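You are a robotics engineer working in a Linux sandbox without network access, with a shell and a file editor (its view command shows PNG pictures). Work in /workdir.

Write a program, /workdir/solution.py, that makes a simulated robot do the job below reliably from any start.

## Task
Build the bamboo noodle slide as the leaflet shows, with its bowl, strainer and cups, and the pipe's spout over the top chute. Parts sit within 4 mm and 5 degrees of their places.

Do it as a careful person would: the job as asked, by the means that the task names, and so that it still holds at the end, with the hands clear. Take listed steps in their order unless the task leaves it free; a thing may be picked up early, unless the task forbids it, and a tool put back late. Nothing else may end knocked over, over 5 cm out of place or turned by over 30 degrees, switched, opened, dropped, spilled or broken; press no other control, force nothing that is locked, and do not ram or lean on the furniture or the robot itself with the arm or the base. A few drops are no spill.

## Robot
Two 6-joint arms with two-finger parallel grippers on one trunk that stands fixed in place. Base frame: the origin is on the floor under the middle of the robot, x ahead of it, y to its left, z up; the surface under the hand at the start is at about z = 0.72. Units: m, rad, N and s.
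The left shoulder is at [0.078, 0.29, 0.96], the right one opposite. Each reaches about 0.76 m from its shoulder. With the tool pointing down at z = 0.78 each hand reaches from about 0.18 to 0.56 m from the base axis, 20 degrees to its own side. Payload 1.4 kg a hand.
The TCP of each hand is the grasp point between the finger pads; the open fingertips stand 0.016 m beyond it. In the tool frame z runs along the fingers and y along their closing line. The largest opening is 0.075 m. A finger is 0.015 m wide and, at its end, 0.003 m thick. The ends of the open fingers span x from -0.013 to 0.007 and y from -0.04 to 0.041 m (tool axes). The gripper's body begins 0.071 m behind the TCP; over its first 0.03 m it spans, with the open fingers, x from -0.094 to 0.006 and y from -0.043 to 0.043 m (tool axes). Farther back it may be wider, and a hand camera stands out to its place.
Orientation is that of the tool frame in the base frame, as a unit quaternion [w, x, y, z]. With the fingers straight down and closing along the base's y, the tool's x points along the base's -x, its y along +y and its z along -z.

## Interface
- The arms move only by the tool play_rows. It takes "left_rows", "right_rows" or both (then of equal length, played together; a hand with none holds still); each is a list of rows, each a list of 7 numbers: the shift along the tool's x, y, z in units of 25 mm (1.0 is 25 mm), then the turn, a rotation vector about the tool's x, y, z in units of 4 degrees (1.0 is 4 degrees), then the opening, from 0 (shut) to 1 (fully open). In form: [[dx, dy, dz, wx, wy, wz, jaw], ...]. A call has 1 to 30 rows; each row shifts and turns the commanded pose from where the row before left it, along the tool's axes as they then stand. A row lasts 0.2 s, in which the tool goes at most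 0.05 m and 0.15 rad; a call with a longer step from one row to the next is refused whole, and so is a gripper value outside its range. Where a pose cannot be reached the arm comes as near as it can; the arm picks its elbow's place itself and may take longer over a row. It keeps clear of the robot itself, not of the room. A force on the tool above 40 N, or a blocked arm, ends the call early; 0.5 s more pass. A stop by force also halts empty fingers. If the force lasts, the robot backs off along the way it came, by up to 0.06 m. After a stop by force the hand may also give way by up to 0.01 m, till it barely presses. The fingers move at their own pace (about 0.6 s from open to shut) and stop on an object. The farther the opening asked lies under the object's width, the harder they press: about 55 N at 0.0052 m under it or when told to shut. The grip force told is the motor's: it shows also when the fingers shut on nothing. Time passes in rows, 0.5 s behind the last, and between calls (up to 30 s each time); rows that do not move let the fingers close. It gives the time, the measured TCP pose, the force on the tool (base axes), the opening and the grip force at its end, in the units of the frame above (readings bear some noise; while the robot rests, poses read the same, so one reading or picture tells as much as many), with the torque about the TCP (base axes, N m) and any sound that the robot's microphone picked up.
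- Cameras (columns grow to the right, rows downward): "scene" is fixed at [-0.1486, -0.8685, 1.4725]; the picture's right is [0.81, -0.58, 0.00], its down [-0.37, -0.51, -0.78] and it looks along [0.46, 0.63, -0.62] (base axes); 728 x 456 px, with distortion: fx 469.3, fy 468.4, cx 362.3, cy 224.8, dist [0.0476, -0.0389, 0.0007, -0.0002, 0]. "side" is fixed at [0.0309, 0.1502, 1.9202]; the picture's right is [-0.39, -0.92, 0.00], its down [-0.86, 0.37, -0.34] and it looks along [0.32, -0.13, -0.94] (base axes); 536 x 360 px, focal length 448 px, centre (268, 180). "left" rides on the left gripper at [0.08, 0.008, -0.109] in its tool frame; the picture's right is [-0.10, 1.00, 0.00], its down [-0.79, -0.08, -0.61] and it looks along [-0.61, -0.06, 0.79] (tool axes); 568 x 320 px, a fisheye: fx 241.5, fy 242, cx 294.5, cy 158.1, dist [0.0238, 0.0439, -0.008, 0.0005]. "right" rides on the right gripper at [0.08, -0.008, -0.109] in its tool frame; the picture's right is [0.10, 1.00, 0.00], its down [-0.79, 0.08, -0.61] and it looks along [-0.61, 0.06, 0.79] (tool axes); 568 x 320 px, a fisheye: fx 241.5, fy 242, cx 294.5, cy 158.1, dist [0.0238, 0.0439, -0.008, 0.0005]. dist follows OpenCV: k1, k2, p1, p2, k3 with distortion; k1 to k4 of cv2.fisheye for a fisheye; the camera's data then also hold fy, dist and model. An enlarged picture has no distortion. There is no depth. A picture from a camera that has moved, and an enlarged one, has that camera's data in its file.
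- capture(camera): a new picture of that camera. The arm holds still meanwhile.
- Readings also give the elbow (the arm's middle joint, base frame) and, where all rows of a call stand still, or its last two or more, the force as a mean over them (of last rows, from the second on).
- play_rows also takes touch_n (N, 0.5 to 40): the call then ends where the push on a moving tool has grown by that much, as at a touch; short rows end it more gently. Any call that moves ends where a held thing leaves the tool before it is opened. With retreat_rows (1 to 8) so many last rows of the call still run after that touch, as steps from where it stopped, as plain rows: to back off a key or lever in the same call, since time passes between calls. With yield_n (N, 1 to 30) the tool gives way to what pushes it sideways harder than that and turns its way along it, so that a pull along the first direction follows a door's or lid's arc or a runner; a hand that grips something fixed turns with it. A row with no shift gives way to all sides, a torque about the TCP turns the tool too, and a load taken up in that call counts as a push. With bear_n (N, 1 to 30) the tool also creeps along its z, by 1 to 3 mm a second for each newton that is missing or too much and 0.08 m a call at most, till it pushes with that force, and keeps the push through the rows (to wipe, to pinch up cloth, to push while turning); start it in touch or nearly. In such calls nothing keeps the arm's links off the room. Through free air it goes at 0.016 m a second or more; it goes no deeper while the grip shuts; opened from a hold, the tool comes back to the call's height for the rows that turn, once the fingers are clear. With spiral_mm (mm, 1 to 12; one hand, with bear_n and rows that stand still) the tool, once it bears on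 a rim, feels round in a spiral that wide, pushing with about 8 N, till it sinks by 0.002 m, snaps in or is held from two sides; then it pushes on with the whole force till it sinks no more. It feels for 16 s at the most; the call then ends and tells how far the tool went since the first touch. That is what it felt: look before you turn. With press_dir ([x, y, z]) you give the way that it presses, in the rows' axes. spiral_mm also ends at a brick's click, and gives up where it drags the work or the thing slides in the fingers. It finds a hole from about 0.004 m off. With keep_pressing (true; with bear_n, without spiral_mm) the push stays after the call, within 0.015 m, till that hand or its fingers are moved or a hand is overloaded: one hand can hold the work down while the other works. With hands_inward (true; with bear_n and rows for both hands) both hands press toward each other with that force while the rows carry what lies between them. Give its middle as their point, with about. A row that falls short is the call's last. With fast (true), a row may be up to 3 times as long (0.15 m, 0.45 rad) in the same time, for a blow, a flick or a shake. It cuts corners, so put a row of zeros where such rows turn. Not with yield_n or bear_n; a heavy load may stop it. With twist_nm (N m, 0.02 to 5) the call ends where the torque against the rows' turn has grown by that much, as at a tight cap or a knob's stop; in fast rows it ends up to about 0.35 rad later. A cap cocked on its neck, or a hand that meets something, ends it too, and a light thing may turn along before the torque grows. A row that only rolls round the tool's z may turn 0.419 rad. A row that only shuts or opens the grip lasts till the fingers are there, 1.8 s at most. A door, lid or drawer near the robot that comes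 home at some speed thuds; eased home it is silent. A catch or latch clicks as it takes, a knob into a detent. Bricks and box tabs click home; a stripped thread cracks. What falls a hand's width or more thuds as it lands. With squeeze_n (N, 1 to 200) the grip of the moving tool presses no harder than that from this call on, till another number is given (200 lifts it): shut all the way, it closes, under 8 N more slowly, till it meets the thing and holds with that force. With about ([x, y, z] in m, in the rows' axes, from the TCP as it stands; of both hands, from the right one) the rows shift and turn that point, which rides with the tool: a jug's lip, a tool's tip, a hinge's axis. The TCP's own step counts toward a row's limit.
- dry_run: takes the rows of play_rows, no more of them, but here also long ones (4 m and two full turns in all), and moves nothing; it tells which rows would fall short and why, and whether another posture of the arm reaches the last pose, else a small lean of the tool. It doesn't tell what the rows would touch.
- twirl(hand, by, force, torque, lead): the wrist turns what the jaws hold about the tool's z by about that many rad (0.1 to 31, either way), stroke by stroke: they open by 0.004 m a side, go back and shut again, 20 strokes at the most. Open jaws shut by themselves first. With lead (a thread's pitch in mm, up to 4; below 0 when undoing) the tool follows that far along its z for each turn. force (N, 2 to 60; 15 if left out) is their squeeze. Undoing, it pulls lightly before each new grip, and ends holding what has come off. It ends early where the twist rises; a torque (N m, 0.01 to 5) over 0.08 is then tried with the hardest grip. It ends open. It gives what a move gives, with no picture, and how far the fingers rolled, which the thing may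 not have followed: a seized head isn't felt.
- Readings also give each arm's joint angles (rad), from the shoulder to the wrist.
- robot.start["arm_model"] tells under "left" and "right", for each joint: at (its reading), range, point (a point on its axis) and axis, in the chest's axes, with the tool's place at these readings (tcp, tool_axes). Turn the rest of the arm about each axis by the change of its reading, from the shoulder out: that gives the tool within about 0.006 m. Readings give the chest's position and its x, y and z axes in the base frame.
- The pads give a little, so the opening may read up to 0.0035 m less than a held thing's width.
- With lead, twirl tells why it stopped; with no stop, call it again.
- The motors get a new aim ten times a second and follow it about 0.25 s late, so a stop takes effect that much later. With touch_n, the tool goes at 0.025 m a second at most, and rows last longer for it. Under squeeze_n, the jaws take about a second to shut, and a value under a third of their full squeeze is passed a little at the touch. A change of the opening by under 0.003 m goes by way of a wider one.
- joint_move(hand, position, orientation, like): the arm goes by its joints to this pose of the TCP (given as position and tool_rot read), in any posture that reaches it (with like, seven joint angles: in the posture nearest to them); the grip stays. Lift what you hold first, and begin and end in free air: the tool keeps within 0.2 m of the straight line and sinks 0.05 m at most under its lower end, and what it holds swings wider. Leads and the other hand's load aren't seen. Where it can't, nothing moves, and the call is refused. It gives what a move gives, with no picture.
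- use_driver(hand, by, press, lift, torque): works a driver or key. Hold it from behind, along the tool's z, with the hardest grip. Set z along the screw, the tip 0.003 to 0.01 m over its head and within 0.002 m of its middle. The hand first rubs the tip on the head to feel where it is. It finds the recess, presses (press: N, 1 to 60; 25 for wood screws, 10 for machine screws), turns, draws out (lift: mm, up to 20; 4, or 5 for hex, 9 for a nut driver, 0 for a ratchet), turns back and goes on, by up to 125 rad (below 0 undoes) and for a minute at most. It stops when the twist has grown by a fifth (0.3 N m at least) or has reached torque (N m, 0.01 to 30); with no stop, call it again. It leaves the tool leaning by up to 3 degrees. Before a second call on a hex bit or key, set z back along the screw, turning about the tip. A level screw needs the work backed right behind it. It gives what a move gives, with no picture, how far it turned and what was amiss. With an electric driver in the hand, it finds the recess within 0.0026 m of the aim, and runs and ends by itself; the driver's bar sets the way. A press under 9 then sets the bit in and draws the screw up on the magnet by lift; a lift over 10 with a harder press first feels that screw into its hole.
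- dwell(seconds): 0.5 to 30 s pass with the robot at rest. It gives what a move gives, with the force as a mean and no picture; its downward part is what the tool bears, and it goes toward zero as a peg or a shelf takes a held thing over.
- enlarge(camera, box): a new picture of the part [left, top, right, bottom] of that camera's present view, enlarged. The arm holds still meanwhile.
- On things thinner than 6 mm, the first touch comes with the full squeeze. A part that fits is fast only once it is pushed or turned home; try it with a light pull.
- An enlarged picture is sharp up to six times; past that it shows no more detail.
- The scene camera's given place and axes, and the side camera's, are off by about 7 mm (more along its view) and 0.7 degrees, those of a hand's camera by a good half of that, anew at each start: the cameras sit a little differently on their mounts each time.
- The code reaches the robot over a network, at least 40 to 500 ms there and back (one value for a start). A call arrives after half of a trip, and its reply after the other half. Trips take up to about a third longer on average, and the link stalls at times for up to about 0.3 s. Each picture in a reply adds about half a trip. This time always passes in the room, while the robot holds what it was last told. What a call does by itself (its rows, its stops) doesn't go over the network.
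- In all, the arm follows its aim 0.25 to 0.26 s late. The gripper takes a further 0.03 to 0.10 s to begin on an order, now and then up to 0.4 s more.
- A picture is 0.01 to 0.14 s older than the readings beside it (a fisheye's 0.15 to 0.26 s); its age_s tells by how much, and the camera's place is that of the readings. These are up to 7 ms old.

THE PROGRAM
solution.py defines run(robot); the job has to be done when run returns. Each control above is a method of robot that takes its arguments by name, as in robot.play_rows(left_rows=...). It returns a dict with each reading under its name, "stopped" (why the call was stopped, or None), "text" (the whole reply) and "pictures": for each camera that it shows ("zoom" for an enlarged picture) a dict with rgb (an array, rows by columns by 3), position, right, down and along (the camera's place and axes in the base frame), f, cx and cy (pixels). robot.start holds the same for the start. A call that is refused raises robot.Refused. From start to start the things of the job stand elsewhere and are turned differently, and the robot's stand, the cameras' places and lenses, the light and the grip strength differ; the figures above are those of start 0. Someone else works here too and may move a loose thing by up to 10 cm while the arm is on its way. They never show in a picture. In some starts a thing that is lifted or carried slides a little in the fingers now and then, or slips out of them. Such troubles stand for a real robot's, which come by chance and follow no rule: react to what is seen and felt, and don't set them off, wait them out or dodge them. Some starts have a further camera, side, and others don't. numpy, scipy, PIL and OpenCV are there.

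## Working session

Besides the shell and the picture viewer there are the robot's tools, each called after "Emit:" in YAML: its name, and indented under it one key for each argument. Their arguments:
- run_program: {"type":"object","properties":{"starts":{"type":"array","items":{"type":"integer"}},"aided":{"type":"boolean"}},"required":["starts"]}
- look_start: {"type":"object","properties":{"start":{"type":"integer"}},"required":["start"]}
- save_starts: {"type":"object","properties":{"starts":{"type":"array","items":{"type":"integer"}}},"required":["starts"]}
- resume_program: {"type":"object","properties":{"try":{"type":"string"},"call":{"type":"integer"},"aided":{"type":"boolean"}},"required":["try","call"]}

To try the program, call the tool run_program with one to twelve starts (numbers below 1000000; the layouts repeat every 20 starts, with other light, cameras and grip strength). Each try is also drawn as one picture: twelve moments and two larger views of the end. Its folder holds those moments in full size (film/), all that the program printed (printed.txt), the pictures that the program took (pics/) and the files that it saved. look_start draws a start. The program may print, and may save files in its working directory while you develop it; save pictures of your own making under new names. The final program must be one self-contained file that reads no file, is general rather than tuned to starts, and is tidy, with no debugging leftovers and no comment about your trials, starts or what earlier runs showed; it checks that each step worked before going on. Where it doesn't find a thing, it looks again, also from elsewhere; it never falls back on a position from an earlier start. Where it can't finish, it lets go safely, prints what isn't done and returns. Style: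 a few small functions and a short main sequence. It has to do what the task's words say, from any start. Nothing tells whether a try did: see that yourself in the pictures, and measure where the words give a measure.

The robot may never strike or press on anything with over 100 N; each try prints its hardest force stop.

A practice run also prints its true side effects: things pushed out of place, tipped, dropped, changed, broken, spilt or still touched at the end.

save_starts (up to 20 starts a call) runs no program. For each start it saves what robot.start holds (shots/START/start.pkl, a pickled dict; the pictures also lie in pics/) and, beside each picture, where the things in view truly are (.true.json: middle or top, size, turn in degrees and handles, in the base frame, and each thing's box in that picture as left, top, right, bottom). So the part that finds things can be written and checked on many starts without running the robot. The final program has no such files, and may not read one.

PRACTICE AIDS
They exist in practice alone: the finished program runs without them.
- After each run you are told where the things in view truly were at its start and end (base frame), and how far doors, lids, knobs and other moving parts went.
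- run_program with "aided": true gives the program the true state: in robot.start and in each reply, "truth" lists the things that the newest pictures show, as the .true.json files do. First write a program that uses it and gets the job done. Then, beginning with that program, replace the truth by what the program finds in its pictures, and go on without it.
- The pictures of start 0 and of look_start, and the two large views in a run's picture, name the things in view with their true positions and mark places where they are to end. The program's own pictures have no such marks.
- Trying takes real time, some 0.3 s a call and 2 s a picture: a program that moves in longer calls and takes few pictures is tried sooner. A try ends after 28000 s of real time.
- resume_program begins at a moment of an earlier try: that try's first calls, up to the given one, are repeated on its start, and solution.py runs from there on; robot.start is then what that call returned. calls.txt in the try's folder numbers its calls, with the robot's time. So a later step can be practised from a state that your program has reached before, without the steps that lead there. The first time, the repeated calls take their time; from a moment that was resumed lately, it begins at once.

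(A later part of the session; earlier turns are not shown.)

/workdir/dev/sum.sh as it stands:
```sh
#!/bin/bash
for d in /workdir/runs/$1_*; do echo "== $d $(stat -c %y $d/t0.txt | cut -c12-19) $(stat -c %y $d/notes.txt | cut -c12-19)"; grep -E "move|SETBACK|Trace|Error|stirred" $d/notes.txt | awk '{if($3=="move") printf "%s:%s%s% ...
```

Emit:
run_program:
  starts: [300,305,306,310,312,315,318,319,304,314,316,308]
  aided: true

```text
start 300: the program ran to its end; ended at 1097 s after 577 calls; force stops 0; side effects: none; picture: runs/019_start300/film.png
truly, at the start (base frame, m): noodle slide base middle [0.433, -0.099, 0.737], turned -89.0 degrees; short red banded post middle [0.394, -0.509, 0.748], turned -167.0 degrees; short red banded post middle [0.261, -0.162, 0.748], turned -88.0 degrees; bamboo chute middle [0.314, 0.164, 0.748], turned -179.0 degrees; medium yellow banded post middle [0.407, -0.365, 0.787], turned -97.0 degrees; medium yellow banded post middle [0.4, -0.422, 0.787], turned -97.0 degrees; bamboo chute middle [0.438, 0.236, 0.748], turned -2.0 degrees; tall blue banded post middle [0.465, -0.372, 0.812], turned -97.0 degrees; tall blue banded post middle [0.458, -0.429, 0.812], turned -97.0 degrees; bamboo chute middle [0.483, 0.391, 0.748], turned 135.0 degrees; bamboo water pipe middle [0.584, -0.444, 0.838], turned -71.0 degrees; blue drip bowl middle [0.34, -0.605, 0.741], turned -102.0 degrees; woven strainer middle [0.241, -0.384, 0.737], turned -82.0 degrees; white dipping cup middle [0.229, 0.015, 0.745], turned 31.0 degrees; white dipping cup middle [0.241, -0.232, 0.745], turned -3.0 degrees; cane holder middle [0.432, -0.397, 0.734], turned -97.0 degrees
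truly, at the end (base frame, m): noodle slide base middle [0.433, -0.099, 0.737], turned -89.0 degrees; short red banded post middle [0.377, -0.023, 0.766], turned -136.0 degrees; short red banded post middle [0.379, -0.153, 0.766], turned -62.0 degrees; bamboo chute middle [0.379, -0.108, 0.81], turned -89.0 degrees; medium yellow banded post middle [0.431, -0.085, 0.791], turned 122.0 degrees; medium yellow banded post middle [0.5, -0.195, 0.791], turned -77.0 degrees; bamboo chute middle [0.508, -0.073, 0.91], turned -89.0 degrees; tall blue banded post middle [0.509, -0.117, 0.816], turned 1.0 degrees; tall blue banded post middle [0.506, 0.012, 0.816], turned -168.0 degrees; bamboo chute middle [0.455, -0.123, 0.86], turned 122.0 degrees; bamboo water pipe middle [0.505, 0.057, 0.856], turned -89.0 degrees; blue drip bowl middle [0.386, -0.242, 0.759], turned -179.0 degrees; woven strainer middle [0.384, -0.242, 0.771], turned 99.0 degrees; white dipping cup middle [0.358, 0.066, 0.763], turned -8.0 degrees; white dipping cup middle [0.426, 0.068, 0.763], turned -52.0 degrees; cane holder middle [0.432, -0.397, 0.734], turned -97.0 degrees
Setback: the left arm was stopped: forced drop
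Setback: the right arm was stopped: forced drop
The slide is built.

start 305: the program ran to its end; ended at 1298 s after 477 calls; force stops 0; side effects: none; picture: runs/019_start305/film.png
truly, at the start (base frame, m): noodle slide base middle [0.495, 0.035, 0.737], turned -84.0 degrees; short red banded post middle [0.394, -0.443, 0.748], turned 174.0 degrees; short red banded post middle [0.518, -0.395, 0.748], turned 121.0 degrees; bamboo chute middle [0.279, 0.179, 0.748], turned 102.0 degrees; medium yellow banded post middle [0.451, -0.234, 0.787], turned -86.0 degrees; medium yellow banded post middle [0.455, -0.292, 0.787], turned -86.0 degrees; bamboo chute middle [0.57, 0.341, 0.748], turned -24.0 degrees; tall blue banded post middle [0.509, -0.23, 0.812], turned -86.0 degrees; tall blue banded post middle [0.513, -0.287, 0.812], turned -86.0 degrees; bamboo chute middle [0.386, 0.521, 0.748], turned 15.0 degrees; bamboo water pipe middle [0.572, -0.245, 0.852], turned 56.0 degrees; blue drip bowl middle [0.288, -0.442, 0.741], turned 141.0 degrees; woven strainer middle [0.279, -0.25, 0.737], turned -89.0 degrees; white dipping cup middle [0.293, -0.02, 0.745], turned 25.0 degrees; white dipping cup middle [0.266, -0.099, 0.745], turned 93.0 degrees; cane holder middle [0.482, -0.261, 0.734], turned -86.0 degrees
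truly, at the end (base frame, m): noodle slide base middle [0.495, 0.035, 0.737], turned -84.0 degrees; short red banded post middle [0.432, 0.106, 0.766], turned -166.0 degrees; short red banded post middle [0.446, -0.024, 0.766], turned 22.0 degrees; bamboo chute middle [0.518, 0.013, 0.86], turned 127.0 degrees; medium yellow banded post middle [0.57, -0.054, 0.791], turned -136.0 degrees; medium yellow banded post middle [0.491, 0.049, 0.791], turned -42.0 degrees; bamboo chute middle [0.442, 0.021, 0.81], turned -84.0 degrees; tall blue banded post middle [0.446, -0.187, 0.732], turned -89.0 degrees; tall blue banded post middle [0.557, 0.153, 0.816], turned -91.0 degrees; bamboo chute middle [0.386, 0.521, 0.748], turned 15.0 degrees; bamboo water pipe middle [0.334, -0.065, 0.838], turned -137.0 degrees; blue drip bowl middle [0.459, -0.111, 0.759], turned -70.0 degrees; woven strainer middle [0.459, -0.108, 0.771], turned -176.0 degrees; white dipping cup middle [0.404, 0.192, 0.763], turned 62.0 degrees; white dipping cup middle [0.474, 0.199, 0.763], turned 144.0 degrees
Setback: the bowl is not where it was
Setback: the right arm was stopped: forced drop
Setback: the left arm was stopped: forced drop
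Setback: no hand can bring a blue post
Setback: no hand can bring a blue post
Setback: no hand can bring a blue post
Setback: no hand can bring a blue post
Setback: no hand can bring a blue post
Setback: no hand can bring a blue post
Not in place: a blue post, the chute on the blue posts, the pipe

start 306: the program ran to its end; ended at 972 s after 567 calls; force stops 0; side effects: none; picture: runs/019_start306/film.png
truly, at the start (base frame, m): noodle slide base middle [0.435, -0.045, 0.737], turned -86.0 degrees; short red banded post middle [0.344, -0.435, 0.748], turned -124.0 degrees; short red banded post middle [0.415, -0.425, 0.748], turned 25.0 degrees; bamboo chute middle [0.394, 0.205, 0.748], turned 179.0 degrees; medium yellow banded post middle [0.384, -0.3, 0.787], turned -88.0 degrees; medium yellow banded post middle [0.386, -0.358, 0.787], turned -88.0 degrees; bamboo chute middle [0.524, 0.304, 0.748], turned -11.0 degrees; tall blue banded post middle [0.442, -0.298, 0.812], turned -88.0 degrees; tall blue banded post middle [0.444, -0.356, 0.812], turned -88.0 degrees; bamboo chute middle [0.411, 0.424, 0.748], turned -14.0 degrees; bamboo water pipe middle [0.612, -0.391, 0.838], turned -52.0 degrees; blue drip bowl middle [0.233, -0.486, 0.741], turned 43.0 degrees; woven strainer middle [0.222, -0.32, 0.737], turned 110.0 degrees; white dipping cup middle [0.215, 0.219, 0.745], turned 152.0 degrees; white dipping cup middle [0.254, -0.193, 0.745], turned 163.0 degrees; cane holder middle [0.414, -0.328, 0.734], turned -88.0 degrees
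truly, at the end (base frame, m): noodle slide base middle [0.435, -0.045, 0.737], turned -86.0 degrees; short red banded post middle [0.374, 0.027, 0.766], turned -100.0 degrees; short red banded post middle [0.384, -0.102, 0.766], turned -168.0 degrees; bamboo chute middle [0.457, -0.068, 0.86], turned 125.0 degrees; medium yellow banded post middle [0.506, -0.137, 0.791], turned 61.0 degrees; medium yellow banded post middle [0.431, -0.031, 0.791], turned 54.0 degrees; bamboo chute middle [0.38, -0.057, 0.81], turned -86.0 degrees; tall blue banded post middle [0.511, -0.06, 0.816], turned 8.0 degrees; tall blue banded post middle [0.501, 0.07, 0.816], turned -154.0 degrees; bamboo chute middle [0.507, -0.015, 0.91], turned -86.0 degrees; bamboo water pipe middle [0.497, 0.115, 0.856], turned -86.0 degrees; blue drip bowl middle [0.393, -0.19, 0.759], turned 168.0 degrees; woven strainer middle [0.393, -0.189, 0.771], turned 123.0 degrees; white dipping cup middle [0.418, 0.12, 0.763], turned -122.0 degrees; white dipping cup middle [0.349, 0.116, 0.763], turned 79.0 degrees; cane holder middle [0.414, -0.328, 0.734], turned -88.0 degrees
Setback: the right arm was stopped: forced drop
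Setback: the right arm was stopped: forced drop
The slide is built.

start 310: the program ran to its end; ended at 2894 s after 1020 calls; force stops 0; side effects: none; picture: runs/019_start310/film.png
truly, at the start (base frame, m): noodle slide base middle [0.518, -0.059, 0.737], turned -91.0 degrees; short red banded post middle [0.325, -0.203, 0.748], turned -170.0 degrees; short red banded post middle [0.295, -0.516, 0.748], turned 21.0 degrees; bamboo chute middle [0.432, 0.208, 0.748], turned 179.0 degrees; medium yellow banded post middle [0.513, -0.301, 0.787], turned -90.0 degrees; medium yellow banded post middle [0.512, -0.359, 0.787], turned -90.0 degrees; bamboo chute middle [0.488, 0.282, 0.748], turned -2.0 degrees; tall blue banded post middle [0.571, -0.301, 0.812], turned -90.0 degrees; tall blue banded post middle [0.57, -0.359, 0.812], turned -90.0 degrees; bamboo chute middle [0.462, 0.441, 0.748], turned 127.0 degrees; bamboo water pipe middle [0.317, -0.256, 0.838], turned -152.0 degrees; blue drip bowl middle [0.482, -0.48, 0.741], turned -22.0 degrees; woven strainer middle [0.336, -0.122, 0.737], turned -93.0 degrees; white dipping cup middle [0.333, 0.1, 0.745], turned 19.0 degrees; white dipping cup middle [0.323, -0.006, 0.745], turned -102.0 degrees; cane holder middle [0.541, -0.33, 0.734], turned -90.0 degrees
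truly, at the end (base frame, m): noodle slide base middle [0.518, -0.059, 0.737], turned -91.0 degrees; short red banded post middle [0.465, 0.019, 0.766], turned 86.0 degrees; short red banded post middle [0.295, -0.516, 0.748], turned 21.0 degrees; bamboo chute middle [0.432, 0.208, 0.748], turned 179.0 degrees; medium yellow banded post middle [0.513, -0.301, 0.787], turned -90.0 degrees; medium yellow banded post middle [0.512, -0.359, 0.787], turned -90.0 degrees; bamboo chute middle [0.488, 0.282, 0.748], turned -2.0 degrees; tall blue banded post middle [0.571, -0.301, 0.812], turned -90.0 degrees; tall blue banded post middle [0.57, -0.359, 0.812], turned -90.0 degrees; bamboo chute middle [0.462, 0.441, 0.748], turned 127.0 degrees; bamboo water pipe middle [0.318, -0.257, 0.838], turned -151.0 degrees; blue drip bowl middle [0.463, -0.2, 0.759], turned -113.0 degrees; woven strainer middle [0.462, -0.2, 0.771], turned -84.0 degrees; white dipping cup middle [0.447, 0.108, 0.763], turned -15.0 degrees; white dipping cup middle [0.518, 0.108, 0.763], turned 43.0 degrees
Setback: the strainer is not where it was
Setback: the left arm was stopped: forced drop
Setback: no hand can bring a red post
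Setback: no hand can bring a red post
Setback: no hand can bring a red post
Setback: no hand can bring a red post
Setback: no hand can bring a red post
Setback: no hand can bring a red post
Not in place: a red post, the chute on the red posts, a yellow post, a yellow post, the chute on the yellow posts, a blue post, a blue post, the chute on the blue posts, the pipe

start 312: the program ran to its end; ended at 1104 s after 661 calls; force stops 0; side effects: none; picture: runs/019_start312/film.png
truly, at the start (base frame, m): noodle slide base middle [0.536, -0.057, 0.737], turned -85.0 degrees; short red banded post middle [0.309, -0.529, 0.748], turned 146.0 degrees; short red banded post middle [0.307, -0.131, 0.748], turned 74.0 degrees; bamboo chute middle [0.48, 0.198, 0.748], turned -179.0 degrees; medium yellow banded post middle [0.511, -0.308, 0.787], turned -90.0 degrees; medium yellow banded post middle [0.511, -0.366, 0.787], turned -90.0 degrees; bamboo chute middle [0.505, 0.279, 0.748], turned -174.0 degrees; tall blue banded post middle [0.569, -0.308, 0.812], turned -90.0 degrees; tall blue banded post middle [0.569, -0.366, 0.812], turned -90.0 degrees; bamboo chute middle [0.565, 0.398, 0.748], turned 2.0 degrees; bamboo water pipe middle [0.609, -0.438, 0.838], turned 63.0 degrees; blue drip bowl middle [0.461, -0.523, 0.741], turned -71.0 degrees; woven strainer middle [0.326, -0.356, 0.737], turned -94.0 degrees; white dipping cup middle [0.314, 0.073, 0.745], turned 67.0 degrees; white dipping cup middle [0.307, -0.049, 0.745], turned 156.0 degrees; cane holder middle [0.54, -0.337, 0.734], turned -90.0 degrees
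truly, at the end (base frame, m): noodle slide base middle [0.536, -0.057, 0.737], turned -85.0 degrees; short red banded post middle [0.476, 0.015, 0.766], turned -167.0 degrees; short red banded post middle [0.486, -0.114, 0.766], turned 162.0 degrees; bamboo chute middle [0.482, -0.07, 0.81], turned -85.0 degrees; medium yellow banded post middle [0.608, -0.149, 0.791], turned 3.0 degrees; medium yellow banded post middle [0.533, -0.043, 0.791], turned -144.0 degrees; bamboo chute middle [0.559, -0.08, 0.86], turned 125.0 degrees; tall blue banded post middle [0.613, -0.071, 0.816], turned -25.0 degrees; tall blue banded post middle [0.603, 0.058, 0.816], turned -121.0 degrees; bamboo chute middle [0.609, -0.026, 0.91], turned -85.0 degrees; bamboo water pipe middle [0.599, 0.103, 0.856], turned -86.0 degrees; blue drip bowl middle [0.495, -0.203, 0.759], turned -45.0 degrees; woven strainer middle [0.495, -0.203, 0.771], turned -6.0 degrees; white dipping cup middle [0.45, 0.102, 0.763], turned 20.0 degrees; white dipping cup middle [0.52, 0.108, 0.763], turned 78.0 degrees
Setback: the left arm was stopped: forced drop
Setback: the bowl is not where it was
Setback: the left arm was stopped: forced drop
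Setback: the right arm does not reach there
The slide is built.

start 315: the program ran to its end; ended at 1255 s after 663 calls; force stops 0; side effects: none; picture: runs/019_start315/film.png
truly, at the start (base frame, m): noodle slide base middle [0.559, -0.089, 0.737], turned 89.0 degrees; short red banded post middle [0.415, -0.201, 0.748], turned 2.0 degrees; short red banded post middle [0.481, -0.548, 0.748], turned 15.0 degrees; bamboo chute middle [0.551, 0.154, 0.748], turned -180.0 degrees; medium yellow banded post middle [0.589, -0.377, 0.787], turned -83.0 degrees; medium yellow banded post middle [0.596, -0.434, 0.787], turned -83.0 degrees; bamboo chute middle [0.519, 0.222, 0.748], turned 2.0 degrees; tall blue banded post middle [0.647, -0.37, 0.812], turned -83.0 degrees; tall blue banded post middle [0.653, -0.428, 0.812], turned -83.0 degrees; bamboo chute middle [0.468, 0.37, 0.748], turned -136.0 degrees; bamboo water pipe middle [0.55, -0.537, 0.838], turned 13.0 degrees; blue drip bowl middle [0.377, -0.526, 0.741], turned -88.0 degrees; woven strainer middle [0.371, -0.316, 0.737], turned -7.0 degrees; white dipping cup middle [0.365, 0.14, 0.745], turned 66.0 degrees; white dipping cup middle [0.367, 0.038, 0.745], turned 124.0 degrees; cane holder middle [0.621, -0.402, 0.734], turned -83.0 degrees
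truly, at the end (base frame, m): noodle slide base middle [0.559, -0.089, 0.737], turned 89.0 degrees; short red banded post middle [0.613, -0.167, 0.766], turned 42.0 degrees; short red banded post middle [0.615, -0.037, 0.766], turned 44.0 degrees; bamboo chute middle [0.614, -0.082, 0.81], turned 89.0 degrees; medium yellow banded post middle [0.495, 0.009, 0.791], turned -37.0 degrees; medium yellow banded post middle [0.561, -0.103, 0.791], turned -104.0 degrees; bamboo chute middle [0.538, -0.064, 0.86], turned -60.0 degrees; tall blue banded post middle [0.484, -0.068, 0.816], turned -19.0 degrees; tall blue banded post middle [0.483, -0.198, 0.816], turned -28.0 degrees; bamboo chute middle [0.484, -0.113, 0.91], turned 89.0 degrees; bamboo water pipe middle [0.708, -0.492, 0.732], turned -23.0 degrees; blue drip bowl middle [0.611, 0.053, 0.759], turned 60.0 degrees; woven strainer middle [0.609, 0.054, 0.771], turned 98.0 degrees; white dipping cup middle [0.559, -0.255, 0.763], turned -23.0 degrees; white dipping cup middle [0.63, -0.255, 0.763], turned 23.0 degrees
Setback: the right arm was stopped: forced drop
Setback: the right arm was stopped: forced drop
Setback: no hand can bring the pipe
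Setback: no hand can bring the pipe
Setback: no hand can bring the pipe
Setback: no hand can bring the pipe
Setback: no hand can bring the pipe
Not in place: the pipe

start 318: the program ran to its end; ended at 1195 s after 691 calls; force stops 0; side effects: none; picture: runs/019_start318/film.png
truly, at the start (base frame, m): noodle slide base middle [0.59, -0.089, 0.737], turned -88.0 degrees; short red banded post middle [0.347, -0.538, 0.748], turned 24.0 degrees; short red banded post middle [0.326, -0.465, 0.748], turned 59.0 degrees; bamboo chute middle [0.545, 0.158, 0.748], turned -180.0 degrees; medium yellow banded post middle [0.466, -0.35, 0.787], turned -97.0 degrees; medium yellow banded post middle [0.459, -0.408, 0.787], turned -97.0 degrees; bamboo chute middle [0.53, 0.27, 0.748], turned -6.0 degrees; tall blue banded post middle [0.524, -0.358, 0.812], turned -97.0 degrees; tall blue banded post middle [0.517, -0.415, 0.812], turned -97.0 degrees; bamboo chute middle [0.468, 0.375, 0.748], turned 1.0 degrees; bamboo water pipe middle [0.729, -0.378, 0.838], turned 89.0 degrees; blue drip bowl middle [0.5, -0.594, 0.741], turned 98.0 degrees; woven strainer middle [0.384, -0.228, 0.737], turned -114.0 degrees; white dipping cup middle [0.366, 0.046, 0.745], turned -154.0 degrees; white dipping cup middle [0.409, -0.091, 0.745], turned 77.0 degrees; cane holder middle [0.492, -0.383, 0.734], turned -97.0 degrees
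truly, at the end (base frame, m): noodle slide base middle [0.59, -0.089, 0.737], turned -88.0 degrees; short red banded post middle [0.532, -0.014, 0.766], turned 76.0 degrees; short red banded post middle [0.537, -0.144, 0.766], turned -140.0 degrees; bamboo chute middle [0.611, -0.113, 0.86], turned 123.0 degrees; medium yellow banded post middle [0.587, -0.074, 0.791], turned -52.0 degrees; medium yellow banded post middle [0.658, -0.183, 0.791], turned -103.0 degrees; bamboo chute middle [0.535, -0.1, 0.81], turned -88.0 degrees; tall blue banded post middle [0.66, 0.024, 0.816], turned 150.0 degrees; tall blue banded post middle [0.666, -0.106, 0.816], turned -1.0 degrees; bamboo chute middle [0.664, -0.061, 0.91], turned -88.0 degrees; bamboo water pipe middle [0.658, 0.069, 0.856], turned -87.0 degrees; blue drip bowl middle [0.542, -0.233, 0.759], turned 129.0 degrees; woven strainer middle [0.544, -0.232, 0.771], turned -94.0 degrees; white dipping cup middle [0.509, 0.074, 0.763], turned 133.0 degrees; white dipping cup middle [0.579, 0.076, 0.763], turned 160.0 degrees
Setback: the cup is not where it was
Setback: the right arm was stopped: forced drop
Setback: the right arm was stopped: forced drop
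The slide is built.

start 319: the program ran to its end; ended at 1084 s after 614 calls; force stops 0; side effects: none; picture: runs/019_start319/film.png
truly, at the start (base frame, m): noodle slide base middle [0.472, -0.15, 0.737], turned -90.0 degrees; short red banded post middle [0.448, -0.561, 0.748], turned -67.0 degrees; short red banded post middle [0.605, -0.304, 0.748], turned 4.0 degrees; bamboo chute middle [0.529, 0.107, 0.748], turned 178.0 degrees; medium yellow banded post middle [0.475, -0.389, 0.787], turned -90.0 degrees; medium yellow banded post middle [0.475, -0.447, 0.787], turned -90.0 degrees; bamboo chute middle [0.439, 0.182, 0.748], turned 2.0 degrees; tall blue banded post middle [0.533, -0.389, 0.812], turned -90.0 degrees; tall blue banded post middle [0.533, -0.447, 0.812], turned -90.0 degrees; bamboo chute middle [0.467, 0.324, 0.748], turned 164.0 degrees; bamboo water pipe middle [0.583, -0.512, 0.838], turned 171.0 degrees; blue drip bowl middle [0.329, -0.566, 0.741], turned -108.0 degrees; woven strainer middle [0.293, -0.32, 0.737], turned -8.0 degrees; white dipping cup middle [0.258, 0.039, 0.745], turned -6.0 degrees; white dipping cup middle [0.298, -0.093, 0.745], turned 120.0 degrees; cane holder middle [0.504, -0.418, 0.734], turned -90.0 degrees
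truly, at the end (base frame, m): noodle slide base middle [0.472, -0.15, 0.737], turned -90.0 degrees; short red banded post middle [0.417, -0.073, 0.766], turned 0.0 degrees; short red banded post middle [0.417, -0.203, 0.766], turned -20.0 degrees; bamboo chute middle [0.492, -0.174, 0.86], turned 121.0 degrees; medium yellow banded post middle [0.536, -0.247, 0.791], turned -88.0 degrees; medium yellow banded post middle [0.47, -0.136, 0.791], turned -138.0 degrees; bamboo chute middle [0.417, -0.158, 0.81], turned -90.0 degrees; tall blue banded post middle [0.547, -0.17, 0.816], turned -36.0 degrees; tall blue banded post middle [0.547, -0.04, 0.816], turned -89.0 degrees; bamboo chute middle [0.547, -0.125, 0.91], turned -90.0 degrees; bamboo water pipe middle [0.547, 0.005, 0.856], turned -90.0 degrees; blue drip bowl middle [0.421, -0.291, 0.759], turned -86.0 degrees; woven strainer middle [0.418, -0.291, 0.771], turned -53.0 degrees; white dipping cup middle [0.47, 0.015, 0.763], turned 124.0 degrees; white dipping cup middle [0.398, 0.016, 0.763], turned 40.0 degrees
Setback: the cup is not where it was
Setback: the cup is not where it was
Setback: the right arm was stopped: forced drop
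Setback: the right arm was stopped: forced drop
The slide is built.

start 304: the program ran to its end; ended at 1438 s after 449 calls; force stops 0; side effects: none; picture: runs/019_start304/film.png
truly, at the start (base frame, m): noodle slide base middle [0.572, 0.0, 0.737], turned -90.0 degrees; short red banded post middle [0.369, -0.445, 0.748], turned 98.0 degrees; short red banded post middle [0.439, -0.211, 0.732], turned -135.0 degrees; bamboo chute middle [0.518, 0.261, 0.748], turned 180.0 degrees; medium yellow banded post middle [0.548, -0.269, 0.787], turned -91.0 degrees; medium yellow banded post middle [0.548, -0.327, 0.787], turned -91.0 degrees; bamboo chute middle [0.651, 0.338, 0.748], turned 0.0 degrees; tall blue banded post middle [0.606, -0.269, 0.812], turned -91.0 degrees; tall blue banded post middle [0.606, -0.327, 0.812], turned -91.0 degrees; bamboo chute middle [0.528, 0.472, 0.748], turned 0.0 degrees; bamboo water pipe middle [0.68, -0.385, 0.838], turned -135.0 degrees; blue drip bowl middle [0.57, -0.443, 0.741], turned 96.0 degrees; woven strainer middle [0.358, -0.232, 0.737], turned -115.0 degrees; white dipping cup middle [0.394, 0.084, 0.745], turned -167.0 degrees; white dipping cup middle [0.381, -0.045, 0.745], turned 29.0 degrees; cane holder middle [0.577, -0.298, 0.734], turned -91.0 degrees
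truly, at the end (base frame, m): noodle slide base middle [0.572, 0.0, 0.737], turned -90.0 degrees; short red banded post middle [0.369, -0.445, 0.748], turned 98.0 degrees; short red banded post middle [0.439, -0.211, 0.732], turned -135.0 degrees; bamboo chute middle [0.518, 0.261, 0.748], turned 180.0 degrees; medium yellow banded post middle [0.548, -0.269, 0.787], turned -91.0 degrees; medium yellow banded post middle [0.548, -0.327, 0.787], turned -91.0 degrees; bamboo chute middle [0.651, 0.338, 0.748], turned 0.0 degrees; tall blue banded post middle [0.606, -0.269, 0.812], turned -91.0 degrees; tall blue banded post middle [0.606, -0.327, 0.812], turned -91.0 degrees; bamboo chute middle [0.528, 0.472, 0.748], turned 0.0 degrees; bamboo water pipe middle [0.68, -0.385, 0.838], turned -135.0 degrees; blue drip bowl middle [0.57, -0.443, 0.741], turned 96.0 degrees; woven strainer middle [0.358, -0.232, 0.737], turned -115.0 degrees; white dipping cup middle [0.433, 0.105, 0.75], turned -145.0 degrees; white dipping cup middle [0.499, 0.167, 0.763], turned 54.0 degrees
Setback: the left arm was stopped: forced drop
Setback: no hand can bring a cup
Setback: no hand can bring a cup
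Setback: no hand can bring a cup
Setback: no hand can bring a cup
Setback: no hand can bring a cup
Setback: no hand can bring a cup
Not in place: a cup, the bowl, the strainer, a red post, a red post, the chute on the red posts, a yellow post, a yellow post, the chute on the yellow posts, a blue post, a blue post, the chute on the blue posts, the pipe

start 314: the program did not end by itself; ended at 381 s after 170 calls; force stops 0; side effects: none; picture: runs/019_start314/film.png
truly, at the start (base frame, m): noodle slide base middle [0.527, -0.09, 0.737], turned -90.0 degrees; short red banded post middle [0.45, -0.329, 0.732], turned 4.0 degrees; short red banded post middle [0.479, -0.547, 0.748], turned -86.0 degrees; bamboo chute middle [0.494, 0.151, 0.748], turned -180.0 degrees; medium yellow banded post middle [0.504, -0.379, 0.787], turned -89.0 degrees; medium yellow banded post middle [0.505, -0.437, 0.787], turned -89.0 degrees; bamboo chute middle [0.51, 0.239, 0.748], turned 2.0 degrees; tall blue banded post middle [0.562, -0.378, 0.812], turned -89.0 degrees; tall blue banded post middle [0.563, -0.436, 0.812], turned -89.0 degrees; bamboo chute middle [0.576, 0.393, 0.748], turned 132.0 degrees; bamboo water pipe middle [0.687, -0.395, 0.838], turned -79.0 degrees; blue drip bowl middle [0.398, -0.585, 0.741], turned 91.0 degrees; woven strainer middle [0.335, -0.369, 0.737], turned -85.0 degrees; white dipping cup middle [0.34, -0.095, 0.745], turned -73.0 degrees; white dipping cup middle [0.357, -0.179, 0.745], turned 12.0 degrees; cane holder middle [0.533, -0.408, 0.734], turned -89.0 degrees
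truly, at the end (base frame, m): noodle slide base middle [0.527, -0.09, 0.737], turned -90.0 degrees; short red banded post middle [0.45, -0.329, 0.732], turned 4.0 degrees; short red banded post middle [0.472, -0.013, 0.766], turned -22.0 degrees; bamboo chute middle [0.494, 0.151, 0.748], turned -180.0 degrees; medium yellow banded post middle [0.504, -0.379, 0.787], turned -89.0 degrees; medium yellow banded post middle [0.505, -0.437, 0.787], turned -89.0 degrees; bamboo chute middle [0.51, 0.239, 0.748], turned 2.0 degrees; tall blue banded post middle [0.562, -0.378, 0.812], turned -89.0 degrees; tall blue banded post middle [0.563, -0.436, 0.812], turned -89.0 degrees; bamboo chute middle [0.576, 0.393, 0.748], turned 132.0 degrees; bamboo water pipe middle [0.687, -0.395, 0.838], turned -79.0 degrees; blue drip bowl middle [0.472, -0.233, 0.759], turned 109.0 degrees; woven strainer middle [0.474, -0.232, 0.772], turned 28.0 degrees; white dipping cup middle [0.454, 0.076, 0.763], turned 119.0 degrees; white dipping cup middle [0.524, 0.075, 0.763], turned 28.0 degrees; leaflet middle [0.803, -0.07, 0.853], turned -101.0 degrees

start 316: the program ran to its end; ended at 1958 s after 877 calls; force stops 0; side effects: slide tall0 on the floor; picture: runs/019_start316/film.png
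truly, at the start (base frame, m): noodle slide base middle [0.54, 0.04, 0.737], turned -91.0 degrees; short red banded post middle [0.301, -0.35, 0.748], turned -140.0 degrees; short red banded post middle [0.397, -0.337, 0.748], turned -25.0 degrees; bamboo chute middle [0.411, 0.296, 0.748], turned -173.0 degrees; medium yellow banded post middle [0.518, -0.212, 0.787], turned -90.0 degrees; medium yellow banded post middle [0.518, -0.27, 0.787], turned -90.0 degrees; bamboo chute middle [0.524, 0.394, 0.748], turned -1.0 degrees; tall blue banded post middle [0.576, -0.211, 0.812], turned -90.0 degrees; tall blue banded post middle [0.576, -0.269, 0.812], turned -90.0 degrees; bamboo chute middle [0.488, 0.512, 0.748], turned -20.0 degrees; bamboo water pipe middle [0.669, -0.284, 0.838], turned 89.0 degrees; blue drip bowl middle [0.567, -0.381, 0.741], turned 77.0 degrees; woven strainer middle [0.343, -0.167, 0.737], turned -81.0 degrees; white dipping cup middle [0.344, 0.052, 0.745], turned -94.0 degrees; white dipping cup middle [0.362, -0.05, 0.745], turned -38.0 degrees; cane holder middle [0.547, -0.241, 0.734], turned -90.0 degrees
truly, at the end (base frame, m): noodle slide base middle [0.54, 0.04, 0.737], turned -91.0 degrees; short red banded post middle [0.486, 0.118, 0.766], turned 89.0 degrees; short red banded post middle [0.483, -0.012, 0.766], turned -173.0 degrees; bamboo chute middle [0.56, 0.015, 0.86], turned 120.0 degrees; medium yellow banded post middle [0.602, -0.059, 0.791], turned -11.0 degrees; medium yellow banded post middle [0.538, 0.054, 0.791], turned -40.0 degrees; bamboo chute middle [0.524, 0.394, 0.748], turned -1.0 degrees; tall blue banded post middle [0.624, -0.796, 0.012], turned 36.0 degrees; tall blue banded post middle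 [0.617, 0.148, 0.816], turned -52.0 degrees; bamboo chute middle [0.484, 0.033, 0.81], turned -91.0 degrees; bamboo water pipe middle [0.669, -0.284, 0.838], turned 89.0 degrees; blue drip bowl middle [0.485, -0.101, 0.759], turned 71.0 degrees; woven strainer middle [0.485, -0.1, 0.771], turned 2.0 degrees; white dipping cup middle [0.469, 0.207, 0.763], turned -151.0 degrees; white dipping cup middle [0.539, 0.206, 0.763], turned 81.0 degrees
Setback: the right arm was stopped: forced drop
Setback: the left arm was stopped: forced drop
Setback: no hand can bring a blue post
Setback: no hand can bring a blue post
Setback: no hand can bring a blue post
Setback: no hand can bring a blue post
Setback: no hand can bring a blue post
Setback: no hand can bring a blue post
Not in place: a blue post, the chute on the blue posts, the pipe

start 308: the program did not end by itself; ended at 825 s after 380 calls; force stops 0; side effects: none; picture: runs/019_start308/film.png
truly, at the start (base frame, m): noodle slide base middle [0.54, -0.114, 0.737], turned -89.0 degrees; short red banded post middle [0.36, -0.231, 0.748], turned 130.0 degrees; short red banded post middle [0.67, -0.434, 0.762], turned 160.0 degrees; bamboo chute middle [0.463, 0.157, 0.748], turned -179.0 degrees; medium yellow banded post middle [0.567, -0.376, 0.787], turned -94.0 degrees; medium yellow banded post middle [0.563, -0.434, 0.787], turned -94.0 degrees; bamboo chute middle [0.596, 0.23, 0.748], turned -3.0 degrees; tall blue banded post middle [0.625, -0.381, 0.812], turned -94.0 degrees; tall blue banded post middle [0.621, -0.439, 0.812], turned -94.0 degrees; bamboo chute middle [0.534, 0.378, 0.748], turned 149.0 degrees; bamboo water pipe middle [0.572, -0.543, 0.838], turned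 -56.0 degrees; blue drip bowl middle [0.348, -0.527, 0.741], turned -26.0 degrees; woven strainer middle [0.317, -0.321, 0.737], turned -98.0 degrees; white dipping cup middle [0.377, 0.067, 0.745], turned -50.0 degrees; white dipping cup middle [0.342, -0.059, 0.745], turned -170.0 degrees; cane holder middle [0.594, -0.407, 0.734], turned -94.0 degrees
truly, at the end (base frame, m): noodle slide base middle [0.54, -0.114, 0.737], turned -89.0 degrees; short red banded post middle [0.484, -0.038, 0.766], turned -151.0 degrees; short red banded post middle [0.486, -0.167, 0.766], turned 166.0 degrees; bamboo chute middle [0.485, -0.122, 0.81], turned -89.0 degrees; medium yellow banded post middle [0.662, -0.334, 0.732], turned 102.0 degrees; medium yellow banded post middle [0.606, -0.21, 0.791], turned 15.0 degrees; bamboo chute middle [0.596, 0.23, 0.748], turned -3.0 degrees; tall blue banded post middle [0.458, -0.503, 0.798], turned 157.0 degrees; tall blue banded post middle [0.69, -0.121, 0.798], turned -57.0 degrees; bamboo chute middle [0.534, 0.378, 0.748], turned 149.0 degrees; bamboo water pipe middle [0.572, -0.543, 0.838], turned -56.0 degrees; blue drip bowl middle [0.489, -0.257, 0.759], turned -40.0 degrees; woven strainer middle [0.491, -0.257, 0.771], turned -129.0 degrees; white dipping cup middle [0.535, 0.052, 0.763], turned 4.0 degrees; white dipping cup middle [0.464, 0.051, 0.763], turned -84.0 degrees; cane holder middle [0.594, -0.408, 0.734], turned -94.0 degrees
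Setback: the left arm was stopped: forced drop
Setback: the right arm was stopped: forced drop
```

```bash
cd /workdir; for s in 314 308; do ls -la runs/019_start$s; tail -n 4 runs/019_start$s/calls.txt | cut -c1-200; cat runs/019_start$s/printed.txt; ls -la --time-style=full-iso runs/019_start$s/pics | tail -n 2; done; free -m; nproc; df -h /workdir | tail -1; cat /tmp/t16.out | tail -n +6; dmesg 2>/dev/null | tail -5
```

```text
total 1876
drwxr-xr-x  4 agent agent    4096 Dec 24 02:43 .
drwxr-xr-x 70 agent agent    4096 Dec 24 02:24 ..
-rw-r--r--  1 agent agent    3433 Jan  1  1970 calls.txt
drwxr-xr-x  2 agent agent    4096 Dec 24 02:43 film
-rw-r--r--  1 agent agent 1781949 Jan  1  1970 film.png
drwxr-xr-x  2 agent agent   12288 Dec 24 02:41 pics
-rw-r--r--  1 agent agent       0 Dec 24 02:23 printed.txt
-rw-r--r--  1 agent agent   99813 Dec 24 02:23 solution.py
-rw-r--r--  1 agent agent      26 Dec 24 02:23 t0.txt
167 380.5 s capture
168 380.8 s capture
169 381.0 s capture
170 381.3 s capture
-rw-r--r-- 1 agent agent    272 1970-01-01 00:00:00.000000000 +0000 198_right.json
-rw-r--r-- 1 agent agent 241517 1970-01-01 00:00:00.000000000 +0000 198_right.png
total 1936
drwxr-xr-x  4 agent agent    4096 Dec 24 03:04 .
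drwxr-xr-x 70 agent agent    4096 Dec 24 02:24 ..
-rw-r--r--  1 agent agent    7847 Jan  1  1970 calls.txt
drwxr-xr-x  2 agent agent    4096 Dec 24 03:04 film
-rw-r--r--  1 agent agent 1825769 Jan  1  1970 film.png
drwxr-xr-x  2 agent agent   20480 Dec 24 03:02 pics
-rw-r--r--  1 agent agent      95 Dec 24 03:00 printed.txt
-rw-r--r--  1 agent agent   99813 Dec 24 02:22 solution.py
-rw-r--r--  1 agent agent      26 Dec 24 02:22 t0.txt
377 823.5 s capture
378 823.8 s capture
379 824.1 s capture
380 824.4 s capture
Setback: the left arm was stopped: forced drop
Setback: the right arm was stopped: forced drop
-rw-r--r-- 1 agent agent    274 1970-01-01 00:00:00.000000000 +0000 416_right.json
-rw-r--r-- 1 agent agent 288980 1970-01-01 00:00:00.000000000 +0000 416_right.png
               total        used        free      shared  buff/cache   available
Mem:            3984         367        3473          13         392        3616
Swap:              0           0           0
2
/dev/vda        252G   21G   61G  26% /
16 117s cup:l1.4(5s) cup:l1.5 bow:r1.4 str:r4.6(8s) red:r2.7(15s) red:r2.1(6s) chu:l1.5(19s) yel:r2.2(15s) yel:r3.0(8s) chu:l2.7(9s) blu:l3.4(11s) blu:r3.8 wal:l2.7 pip:r7.2>(6s) pip:l2.1
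18 131s cup:l1.5 cup:l1.5 bow:r1.4 str:r4.8(6s) red:r2.1(7s) red:r2.0 chu:l2.4(15s) yel:r2.8(11s) yel:r2.8(5s) chu:l3.5(12s) blu:r5.4>(25s) blu:l2.0(7s) blu:r3.5 chu:l6.4>(13s) wal:r2.9 pip:r12.7>(7s) pip:l6.6>(6s) pip:l2.3
1 310s cup:l1.4 cup:l1.6 bow:r1.4 str:r4.7(7s) red:r2.2(9s) red:r4.8(6s) chu:l1.6(22s) yel:r2.1(18s) yel:r3.0(31s) chu:l2.1(54s) blu:r2.6(62s) blu:r3.0(25s) wal:l2.9(23s) pip:r5.9>(38s) pip:l2.6(7s)
5 405s cup:l1.4(28s) cup:l1.4(16s) bow:r1.4(5s) str:r4.9(38s) red:r2.1(48s) red:r2.0(10s) chu:l1.6(81s) yel:l2.2(58s) yel:r2.9(27s) wal:l2.9(37s) blu:l2.2(28s) blu:r3.9(12s) chu:l2.1(7s) pip:r5.6>(9s) pip:l1.6
15 183s cup:r1.5 cup:r1.5(7s) bow:r1.7 str:l7.0(41s) red:r2.5(33s) red:r2.6(24s) wal:l2.7(28s) yel:r1.8 yel:r1.8 chu:l2.0(13s) blu:r2.0(7s) blu:r2.2 chu:l2.3(11s) pip:r2.1
```

```bash
cd /workdir; dev/sum.sh 019 2>&1 | cut -c1-420
```

```text
== /workdir/runs/019_start300 02:24:38 03:07:40
26:cupL(1.5) 
   38 144s SETBACK the left arm was stopped: forced drop
47:cupR(1.5) 79:cupR(2.2) 107:bowR(1.4) 137:strR(5.4) 165:redR(1.9) 194:redR(1.9) 218:chuR(2.0) 247:yelR(1.6) 277:yelR(2.2) 306:chuL(2.1) 341:bluR(2.0) 371:bluR(1.7) 404:chuL(2.5) 433:pipR>(5.5) 
   452 924s SETBACK the right arm was stopped: forced drop
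463:pipR>(7.2) 508:pipL(1.9) 
== /workdir/runs/019_start304 02:22:23 03:15:05
29:cupL(1.4) 
   42 148s SETBACK the left arm was stopped: forced drop
102:cupL(1.4) ~-1.8 
   181 543s SETBACK no hand can bring a cup

   235 734s SETBACK no hand can bring a cup

   287 912s SETBACK no hand can bring a cup

   340 1094s SETBACK no hand can bring a cup

   394 1261s SETBACK no hand can bring a cup

   448 1438s SETBACK no hand can bring a cup

== /workdir/runs/019_start305 02:24:36 03:17:45
26:cupL(1.4) 52:cupL(1.4) 77:bowR(1.4) 
   84 236s SETBACK the bowl is not where it was
90:bowR(1.4) 
   103 273s SETBACK the right arm was stopped: forced drop
112:bowR(2.4) 140:strR(5.0) 168:redR(2.6) ~8.5 201:redR(2.0) ~7.5 231:chuL(1.5) 260:yelL(2.0) 288:yelR(2.8) ~9.6 319:chuL(3.1) 348:bluL(1.9) 
   361 883s SETBACK the left arm was stopped: forced drop
377:bluL(3.0) 
   405 983s SETBACK no hand can bring a blue post

   409 983s SETBACK no hand can bring a blue post
413:pipR>(1.7) 
   462 1156s SETBACK no hand can bring a blue post

   466 1156s SETBACK no hand can bring a blue post

   470 1156s SETBACK no hand can bring a blue post

   474 1156s SETBACK no hand can bring a blue post

== /workdir/runs/019_start306 02:23:50 03:04:09
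27:cupR(1.5) 56:cupL(2.4) 85:bowR(1.4) 114:strR(4.7) 
   127 284s SETBACK the right arm was stopped: forced drop
136:strR(5.8) 166:redR(1.9) 195:redR(2.1) 222:chuL(1.7) 251:yelR(1.7) 
   265 517s SETBACK the right arm was stopped: forced drop
274:yelR(2.0) 304:yelR(4.0) 333:chuL(2.2) ~2.4 365:bluR(2.2) ~5.4 396:bluR(2.2) 429:chuL(2.7) 458:pipR>(5.7) 501:pipL(1.8) 
stat: cannot statx '/workdir/runs/019_start308/notes.txt': No such file or directory
== /workdir/runs/019_start308 02:22:23 
grep: /workdir/runs/019_start308/notes.txt: No such file or directory

== /workdir/runs/019_start310 02:24:31 03:47:07
52:cupL(1.4) 130:cupL(1.5) 211:bowR(1.4) 299:strR(4.3) 
   307 861s SETBACK the strainer is not where it was
362:strR(4.3) 441:redL(2.5) 
   452 1246s SETBACK the left arm was stopped: forced drop
515:redR>(16.0) 590:redR>(11.8) 666:redR(4.0) ~11.5 
   745 2053s SETBACK no hand can bring a red post

   799 2222s SETBACK no hand can bring a red post

   854 2385s SETBACK no hand can bring a red post

   910 2556s SETBACK no hand can bring a red post

   966 2727s SETBACK no hand can bring a red post

   1019 2894s SETBACK no hand can bring a red post

== /workdir/runs/019_start312 02:23:54 03:08:08
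29:cupL(1.4) 
   41 141s SETBACK the left arm was stopped: forced drop
50:cupL(1.4) ~-0.7 89:cupR(1.7) 117:bowR(1.4) 
   123 260s SETBACK the bowl is not where it was
129:bowR(1.4) 157:strR(3.6) 185:redR(2.0) ~9.3 216:redR(2.1) 242:chuL(1.8) 
   258 490s SETBACK the left arm was stopped: forced drop
267:chuR(3.2) 299:yelR(2.4) ~9.6 329:yelR(2.7) 358:chuL(2.4) 396:bluR(3.2) 434:bluR(3.1) 462:chuL>(9.5) 488:chuL(3.8) ~7.9 534:pipR>(6.7) 
   540 958s SETBACK the right arm does not reach there
544:pipR>(7.4) 591:pipL(2.2) 
stat: cannot statx '/workdir/runs/019_start314/notes.txt': No such file or directory
== /workdir/runs/019_start314 02:23:37 
grep: /workdir/runs/019_start314/notes.txt: No such file or directory

== /workdir/runs/019_start315 02:24:33 03:14:32
52:cupR(1.5) 82:cupR(1.5) 111:bowR(1.9) 144:strR(6.2) 
   157 364s SETBACK the right arm was stopped: forced drop
166:strR(7.7) 193:redR(2.3) 219:redR(2.6) ~11.5 249:chuL(2.9) 278:yelR(2.0) 308:yelR(1.9) 340:chuL(1.9) 373:bluR(1.9) 402:bluR(2.1) ~11.7 433:chuL(2.5) 463:pipR(2.0) 
   494 915s SETBACK the right arm was stopped: forced drop

   645 1143s SETBACK no hand can bring the pipe

   649 1143s SETBACK no hand can bring the pipe

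   653 1143s SETBACK no hand can bring the pipe

   657 1143s SETBACK no hand can bring the pipe

   661 1143s SETBACK no hand can bring the pipe

== /workdir/runs/019_start316 02:22:19 03:26:13
29:cupL(1.4) ~5.3 73:cupL(1.5) 102:bowR(1.4) 134:strR(4.1) 
   147 299s SETBACK the right arm was stopped: forced drop
156:strL(4.7) 186:redR(2.5) ~6.7 217:redR(2.1) ~9.6 247:chuL(1.6) 278:yelR(2.2) ~11.9 308:yelR(2.8) ~11.4 338:chuL(2.9) 373:bluL(4.2) 
   386 755s SETBACK the left arm was stopped: forced drop
442:bluR>(5.8) 520:bluL(2.0) ~8.9 
   603 1264s SETBACK no hand can bring a blue post

   658 1403s SETBACK no hand can bring a blue post

   711 1538s SETBACK no hand can bring a blue post

   765 1675s SETBACK no hand can bring a blue post

   820 1814s SETBACK no hand can bring a blue post

   875 1958s SETBACK no hand can bring a blue post

== /workdir/runs/019_start318 02:22:21 03:11:29
28:cupL(1.4) 
   34 121s SETBACK the cup is not where it was
40:cupL(1.5) 67:cupL(1.5) 99:bowR(1.4) 
   112 236s SETBACK the right arm was stopped: forced drop
121:bowR(2.5) 148:strR(4.5) 177:redR(2.5) 
   190 356s SETBACK the right arm was stopped: forced drop
199:redR(2.4) ~10.4 229:redR>(11.0) 253:redL(4.4) ~8.3 287:chuL(2.2) 315:yelR(2.8) ~8.5 346:yelR(2.7) ~7.8 375:chuL(3.9) 413:bluR>(5.3) 440:bluL(1.9) ~7.5 470:bluR(3.8) ~6.1 501:chuL(5.3) 529:pipR>(13.0) 579:pipL>(5.8) 628:pipL(2.2) 
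== /workdir/runs/019_start319 02:23:54 03:09:16
28:cupR(1.4) 55:cupL(1.5) 
   62 170s SETBACK the cup is not where it was
73:cupL(1.5) 
   79 202s SETBACK the cup is not where it was
94:cupL(1.5) 126:bowR(1.4) 154:strR(3.4) 181:redR(2.0) 211:redR(2.3) 238:chuL(2.0) 267:yelR(1.9) 
   281 559s SETBACK the right arm was stopped: forced drop
290:yelR(2.2) 319:yelR>(11.3) 345:yelR(2.7) 372:chuR(2.2) 406:bluR(2.3) 
   419 816s SETBACK the right arm was stopped: forced drop
429:bluR(2.4) ~9.8 463:bluR(3.4) 491:chuL>(5.7) 518:chuR(2.0) 547:pipR(4.5) ~3.4 
```

```bash
cd /workdir; grep -v " see " runs/019_start310/notes.txt | head -60 | cut -c1-160
```

```text
27 64s sighted chute [0.468 0.441 0.72 ] 1 nan
27 64s sought 2 chute [0.468 0.441 0.72 ]
27 64s sighted chute [0.436 0.208 0.72 ] 1 nan
27 64s sought 2 chute [0.436 0.208 0.72 ]
27 64s sighted chute [0.492 0.282 0.72 ] 1 nan
27 64s sought 2 chute [0.492 0.282 0.72 ]
27 64s sighted strainer [ 0.34  -0.123  0.72 ] 1 nan
27 64s sought 2 strainer [ 0.34  -0.123  0.72 ]
27 64s sighted yellow [ 0.516 -0.36   0.734] 1 nan
27 64s sought 2 yellow [ 0.516 -0.36   0.734]
27 64s sighted yellow [ 0.515 -0.302  0.734] 1 nan
27 64s sought 2 yellow [ 0.515 -0.302  0.734]
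27 64s sighted blue [ 0.574 -0.303  0.734] 1 nan
27 64s sought 2 blue [ 0.574 -0.303  0.734]
27 64s sighted blue [ 0.575 -0.36   0.734] 1 nan
27 64s sought 2 blue [ 0.575 -0.36   0.734]
27 64s sighted holder [ 0.545 -0.33   0.72 ] 1 nan
27 64s sought 2 holder [ 0.545 -0.33   0.72 ]
27 64s sighted leaflet [ 0.745 -0.047  0.72 ] 1 nan
27 64s sought 2 leaflet [ 0.745 -0.047  0.72 ]
29 64s sighted pipe [ 0.34  -0.247  0.72 ] 1 nan
29 64s sought 2 pipe [ 0.34  -0.247  0.72 ]
29 64s sighted bowl [ 0.485 -0.478  0.72 ] 1 nan
29 64s sought 2 bowl [ 0.485 -0.478  0.72 ]
29 64s sighted red [ 0.329 -0.204  0.72 ] 1 nan
29 64s sought 2 red [ 0.329 -0.204  0.72 ]
29 64s sought 2 red True
29 64s sighted cup [0.335 0.1   0.72 ] 1 nan
29 64s sought 2 cup [0.335 0.1   0.72 ]
29 64s sighted cup [ 0.326 -0.007  0.72 ] 1 nan
29 64s sought 2 cup [ 0.326 -0.007  0.72 ]
52 173s sought 3 red True
52 173s move cup left 1.43 cup [0.2 2.6 44.0 | -131.3 -122.1 -1.1] True
58 210s at grasp [-0.7 -1.2 -0.2 | 0.1 0.1 0.1]
59 211s gap 0.0491
62 214s in hand cup 2 35 0.55 0.55 0.49 0.36 0.19 0.546
62 214s slid [-0.7 -0.2 -0.4 | -0.4 -0.8 0.4]
67 221s in hand cup 3 5 0.62 0.64 0.58 0.22 0.18 0.638
67 221s slid [-0.6 -0.1 0.5 | 0.0 0.4 0.2]
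69 224s ran up cup [-1.3 -3.3 12.1 | -0.4 0.1 0.0] [0. 0.]
71 228s ran up cup [-0.6 -1.2 13.0 | -0.2 0.1 0.0] [0.5 1.3]
72 230s lowered cup [0.9 1.4 -0.1 | -0.2 0.0 -0.0] [-2.6  1.9  2.5]
73 230s seen down cup [0.0 0.8 -0.6 | -0.0 0.0 -0.0]
76 234s released cup [-0.5 -0.4 -0.3 | 0.1 0.3 -0.0]
80 234s stock red 0.392
80 234s sought 0 red True
85 250s sought 1 red True
108 309s sought 2 red True
130 376s sought 3 red True
130 376s move cup left 1.47 cup [0.9 1.6 43.4 | 147.9 87.3 -18.6] True
136 408s at grasp [-0.3 -1.6 0.7 | 0.3 0.3 -0.2]
137 410s gap 0.0497
140 413s in hand cup 2 5 0.57 0.59 0.51 0.35 0.18 0.589
140 413s slid [-0.9 0.3 -0.4 | -2.4 -1.4 1.5]
145 423s in hand cup 2 5 0.6 0.61 0.59 0.23 0.15 0.605
145 423s slid [-0.6 -0.9 1.3 | 1.5 0.4 -0.0]
147 427s ran up cup [-0.3 -1.7 12.1 | -0.3 0.1 -0.0] [0. 0.]
149 430s ran up cup [-1.7 -3.2 11.6 | -0.8 0.3 -0.0] [0.126 0.665]
151 434s ran up cup [1.0 -0.9 14.0 | -0.3 0.3 0.0] [0.8 1.9]
152 436s lowered cup [-1.9 1.8 0.4 | -0.3 0.4 -0.0] [-1.4 -0.5  3.7]
```

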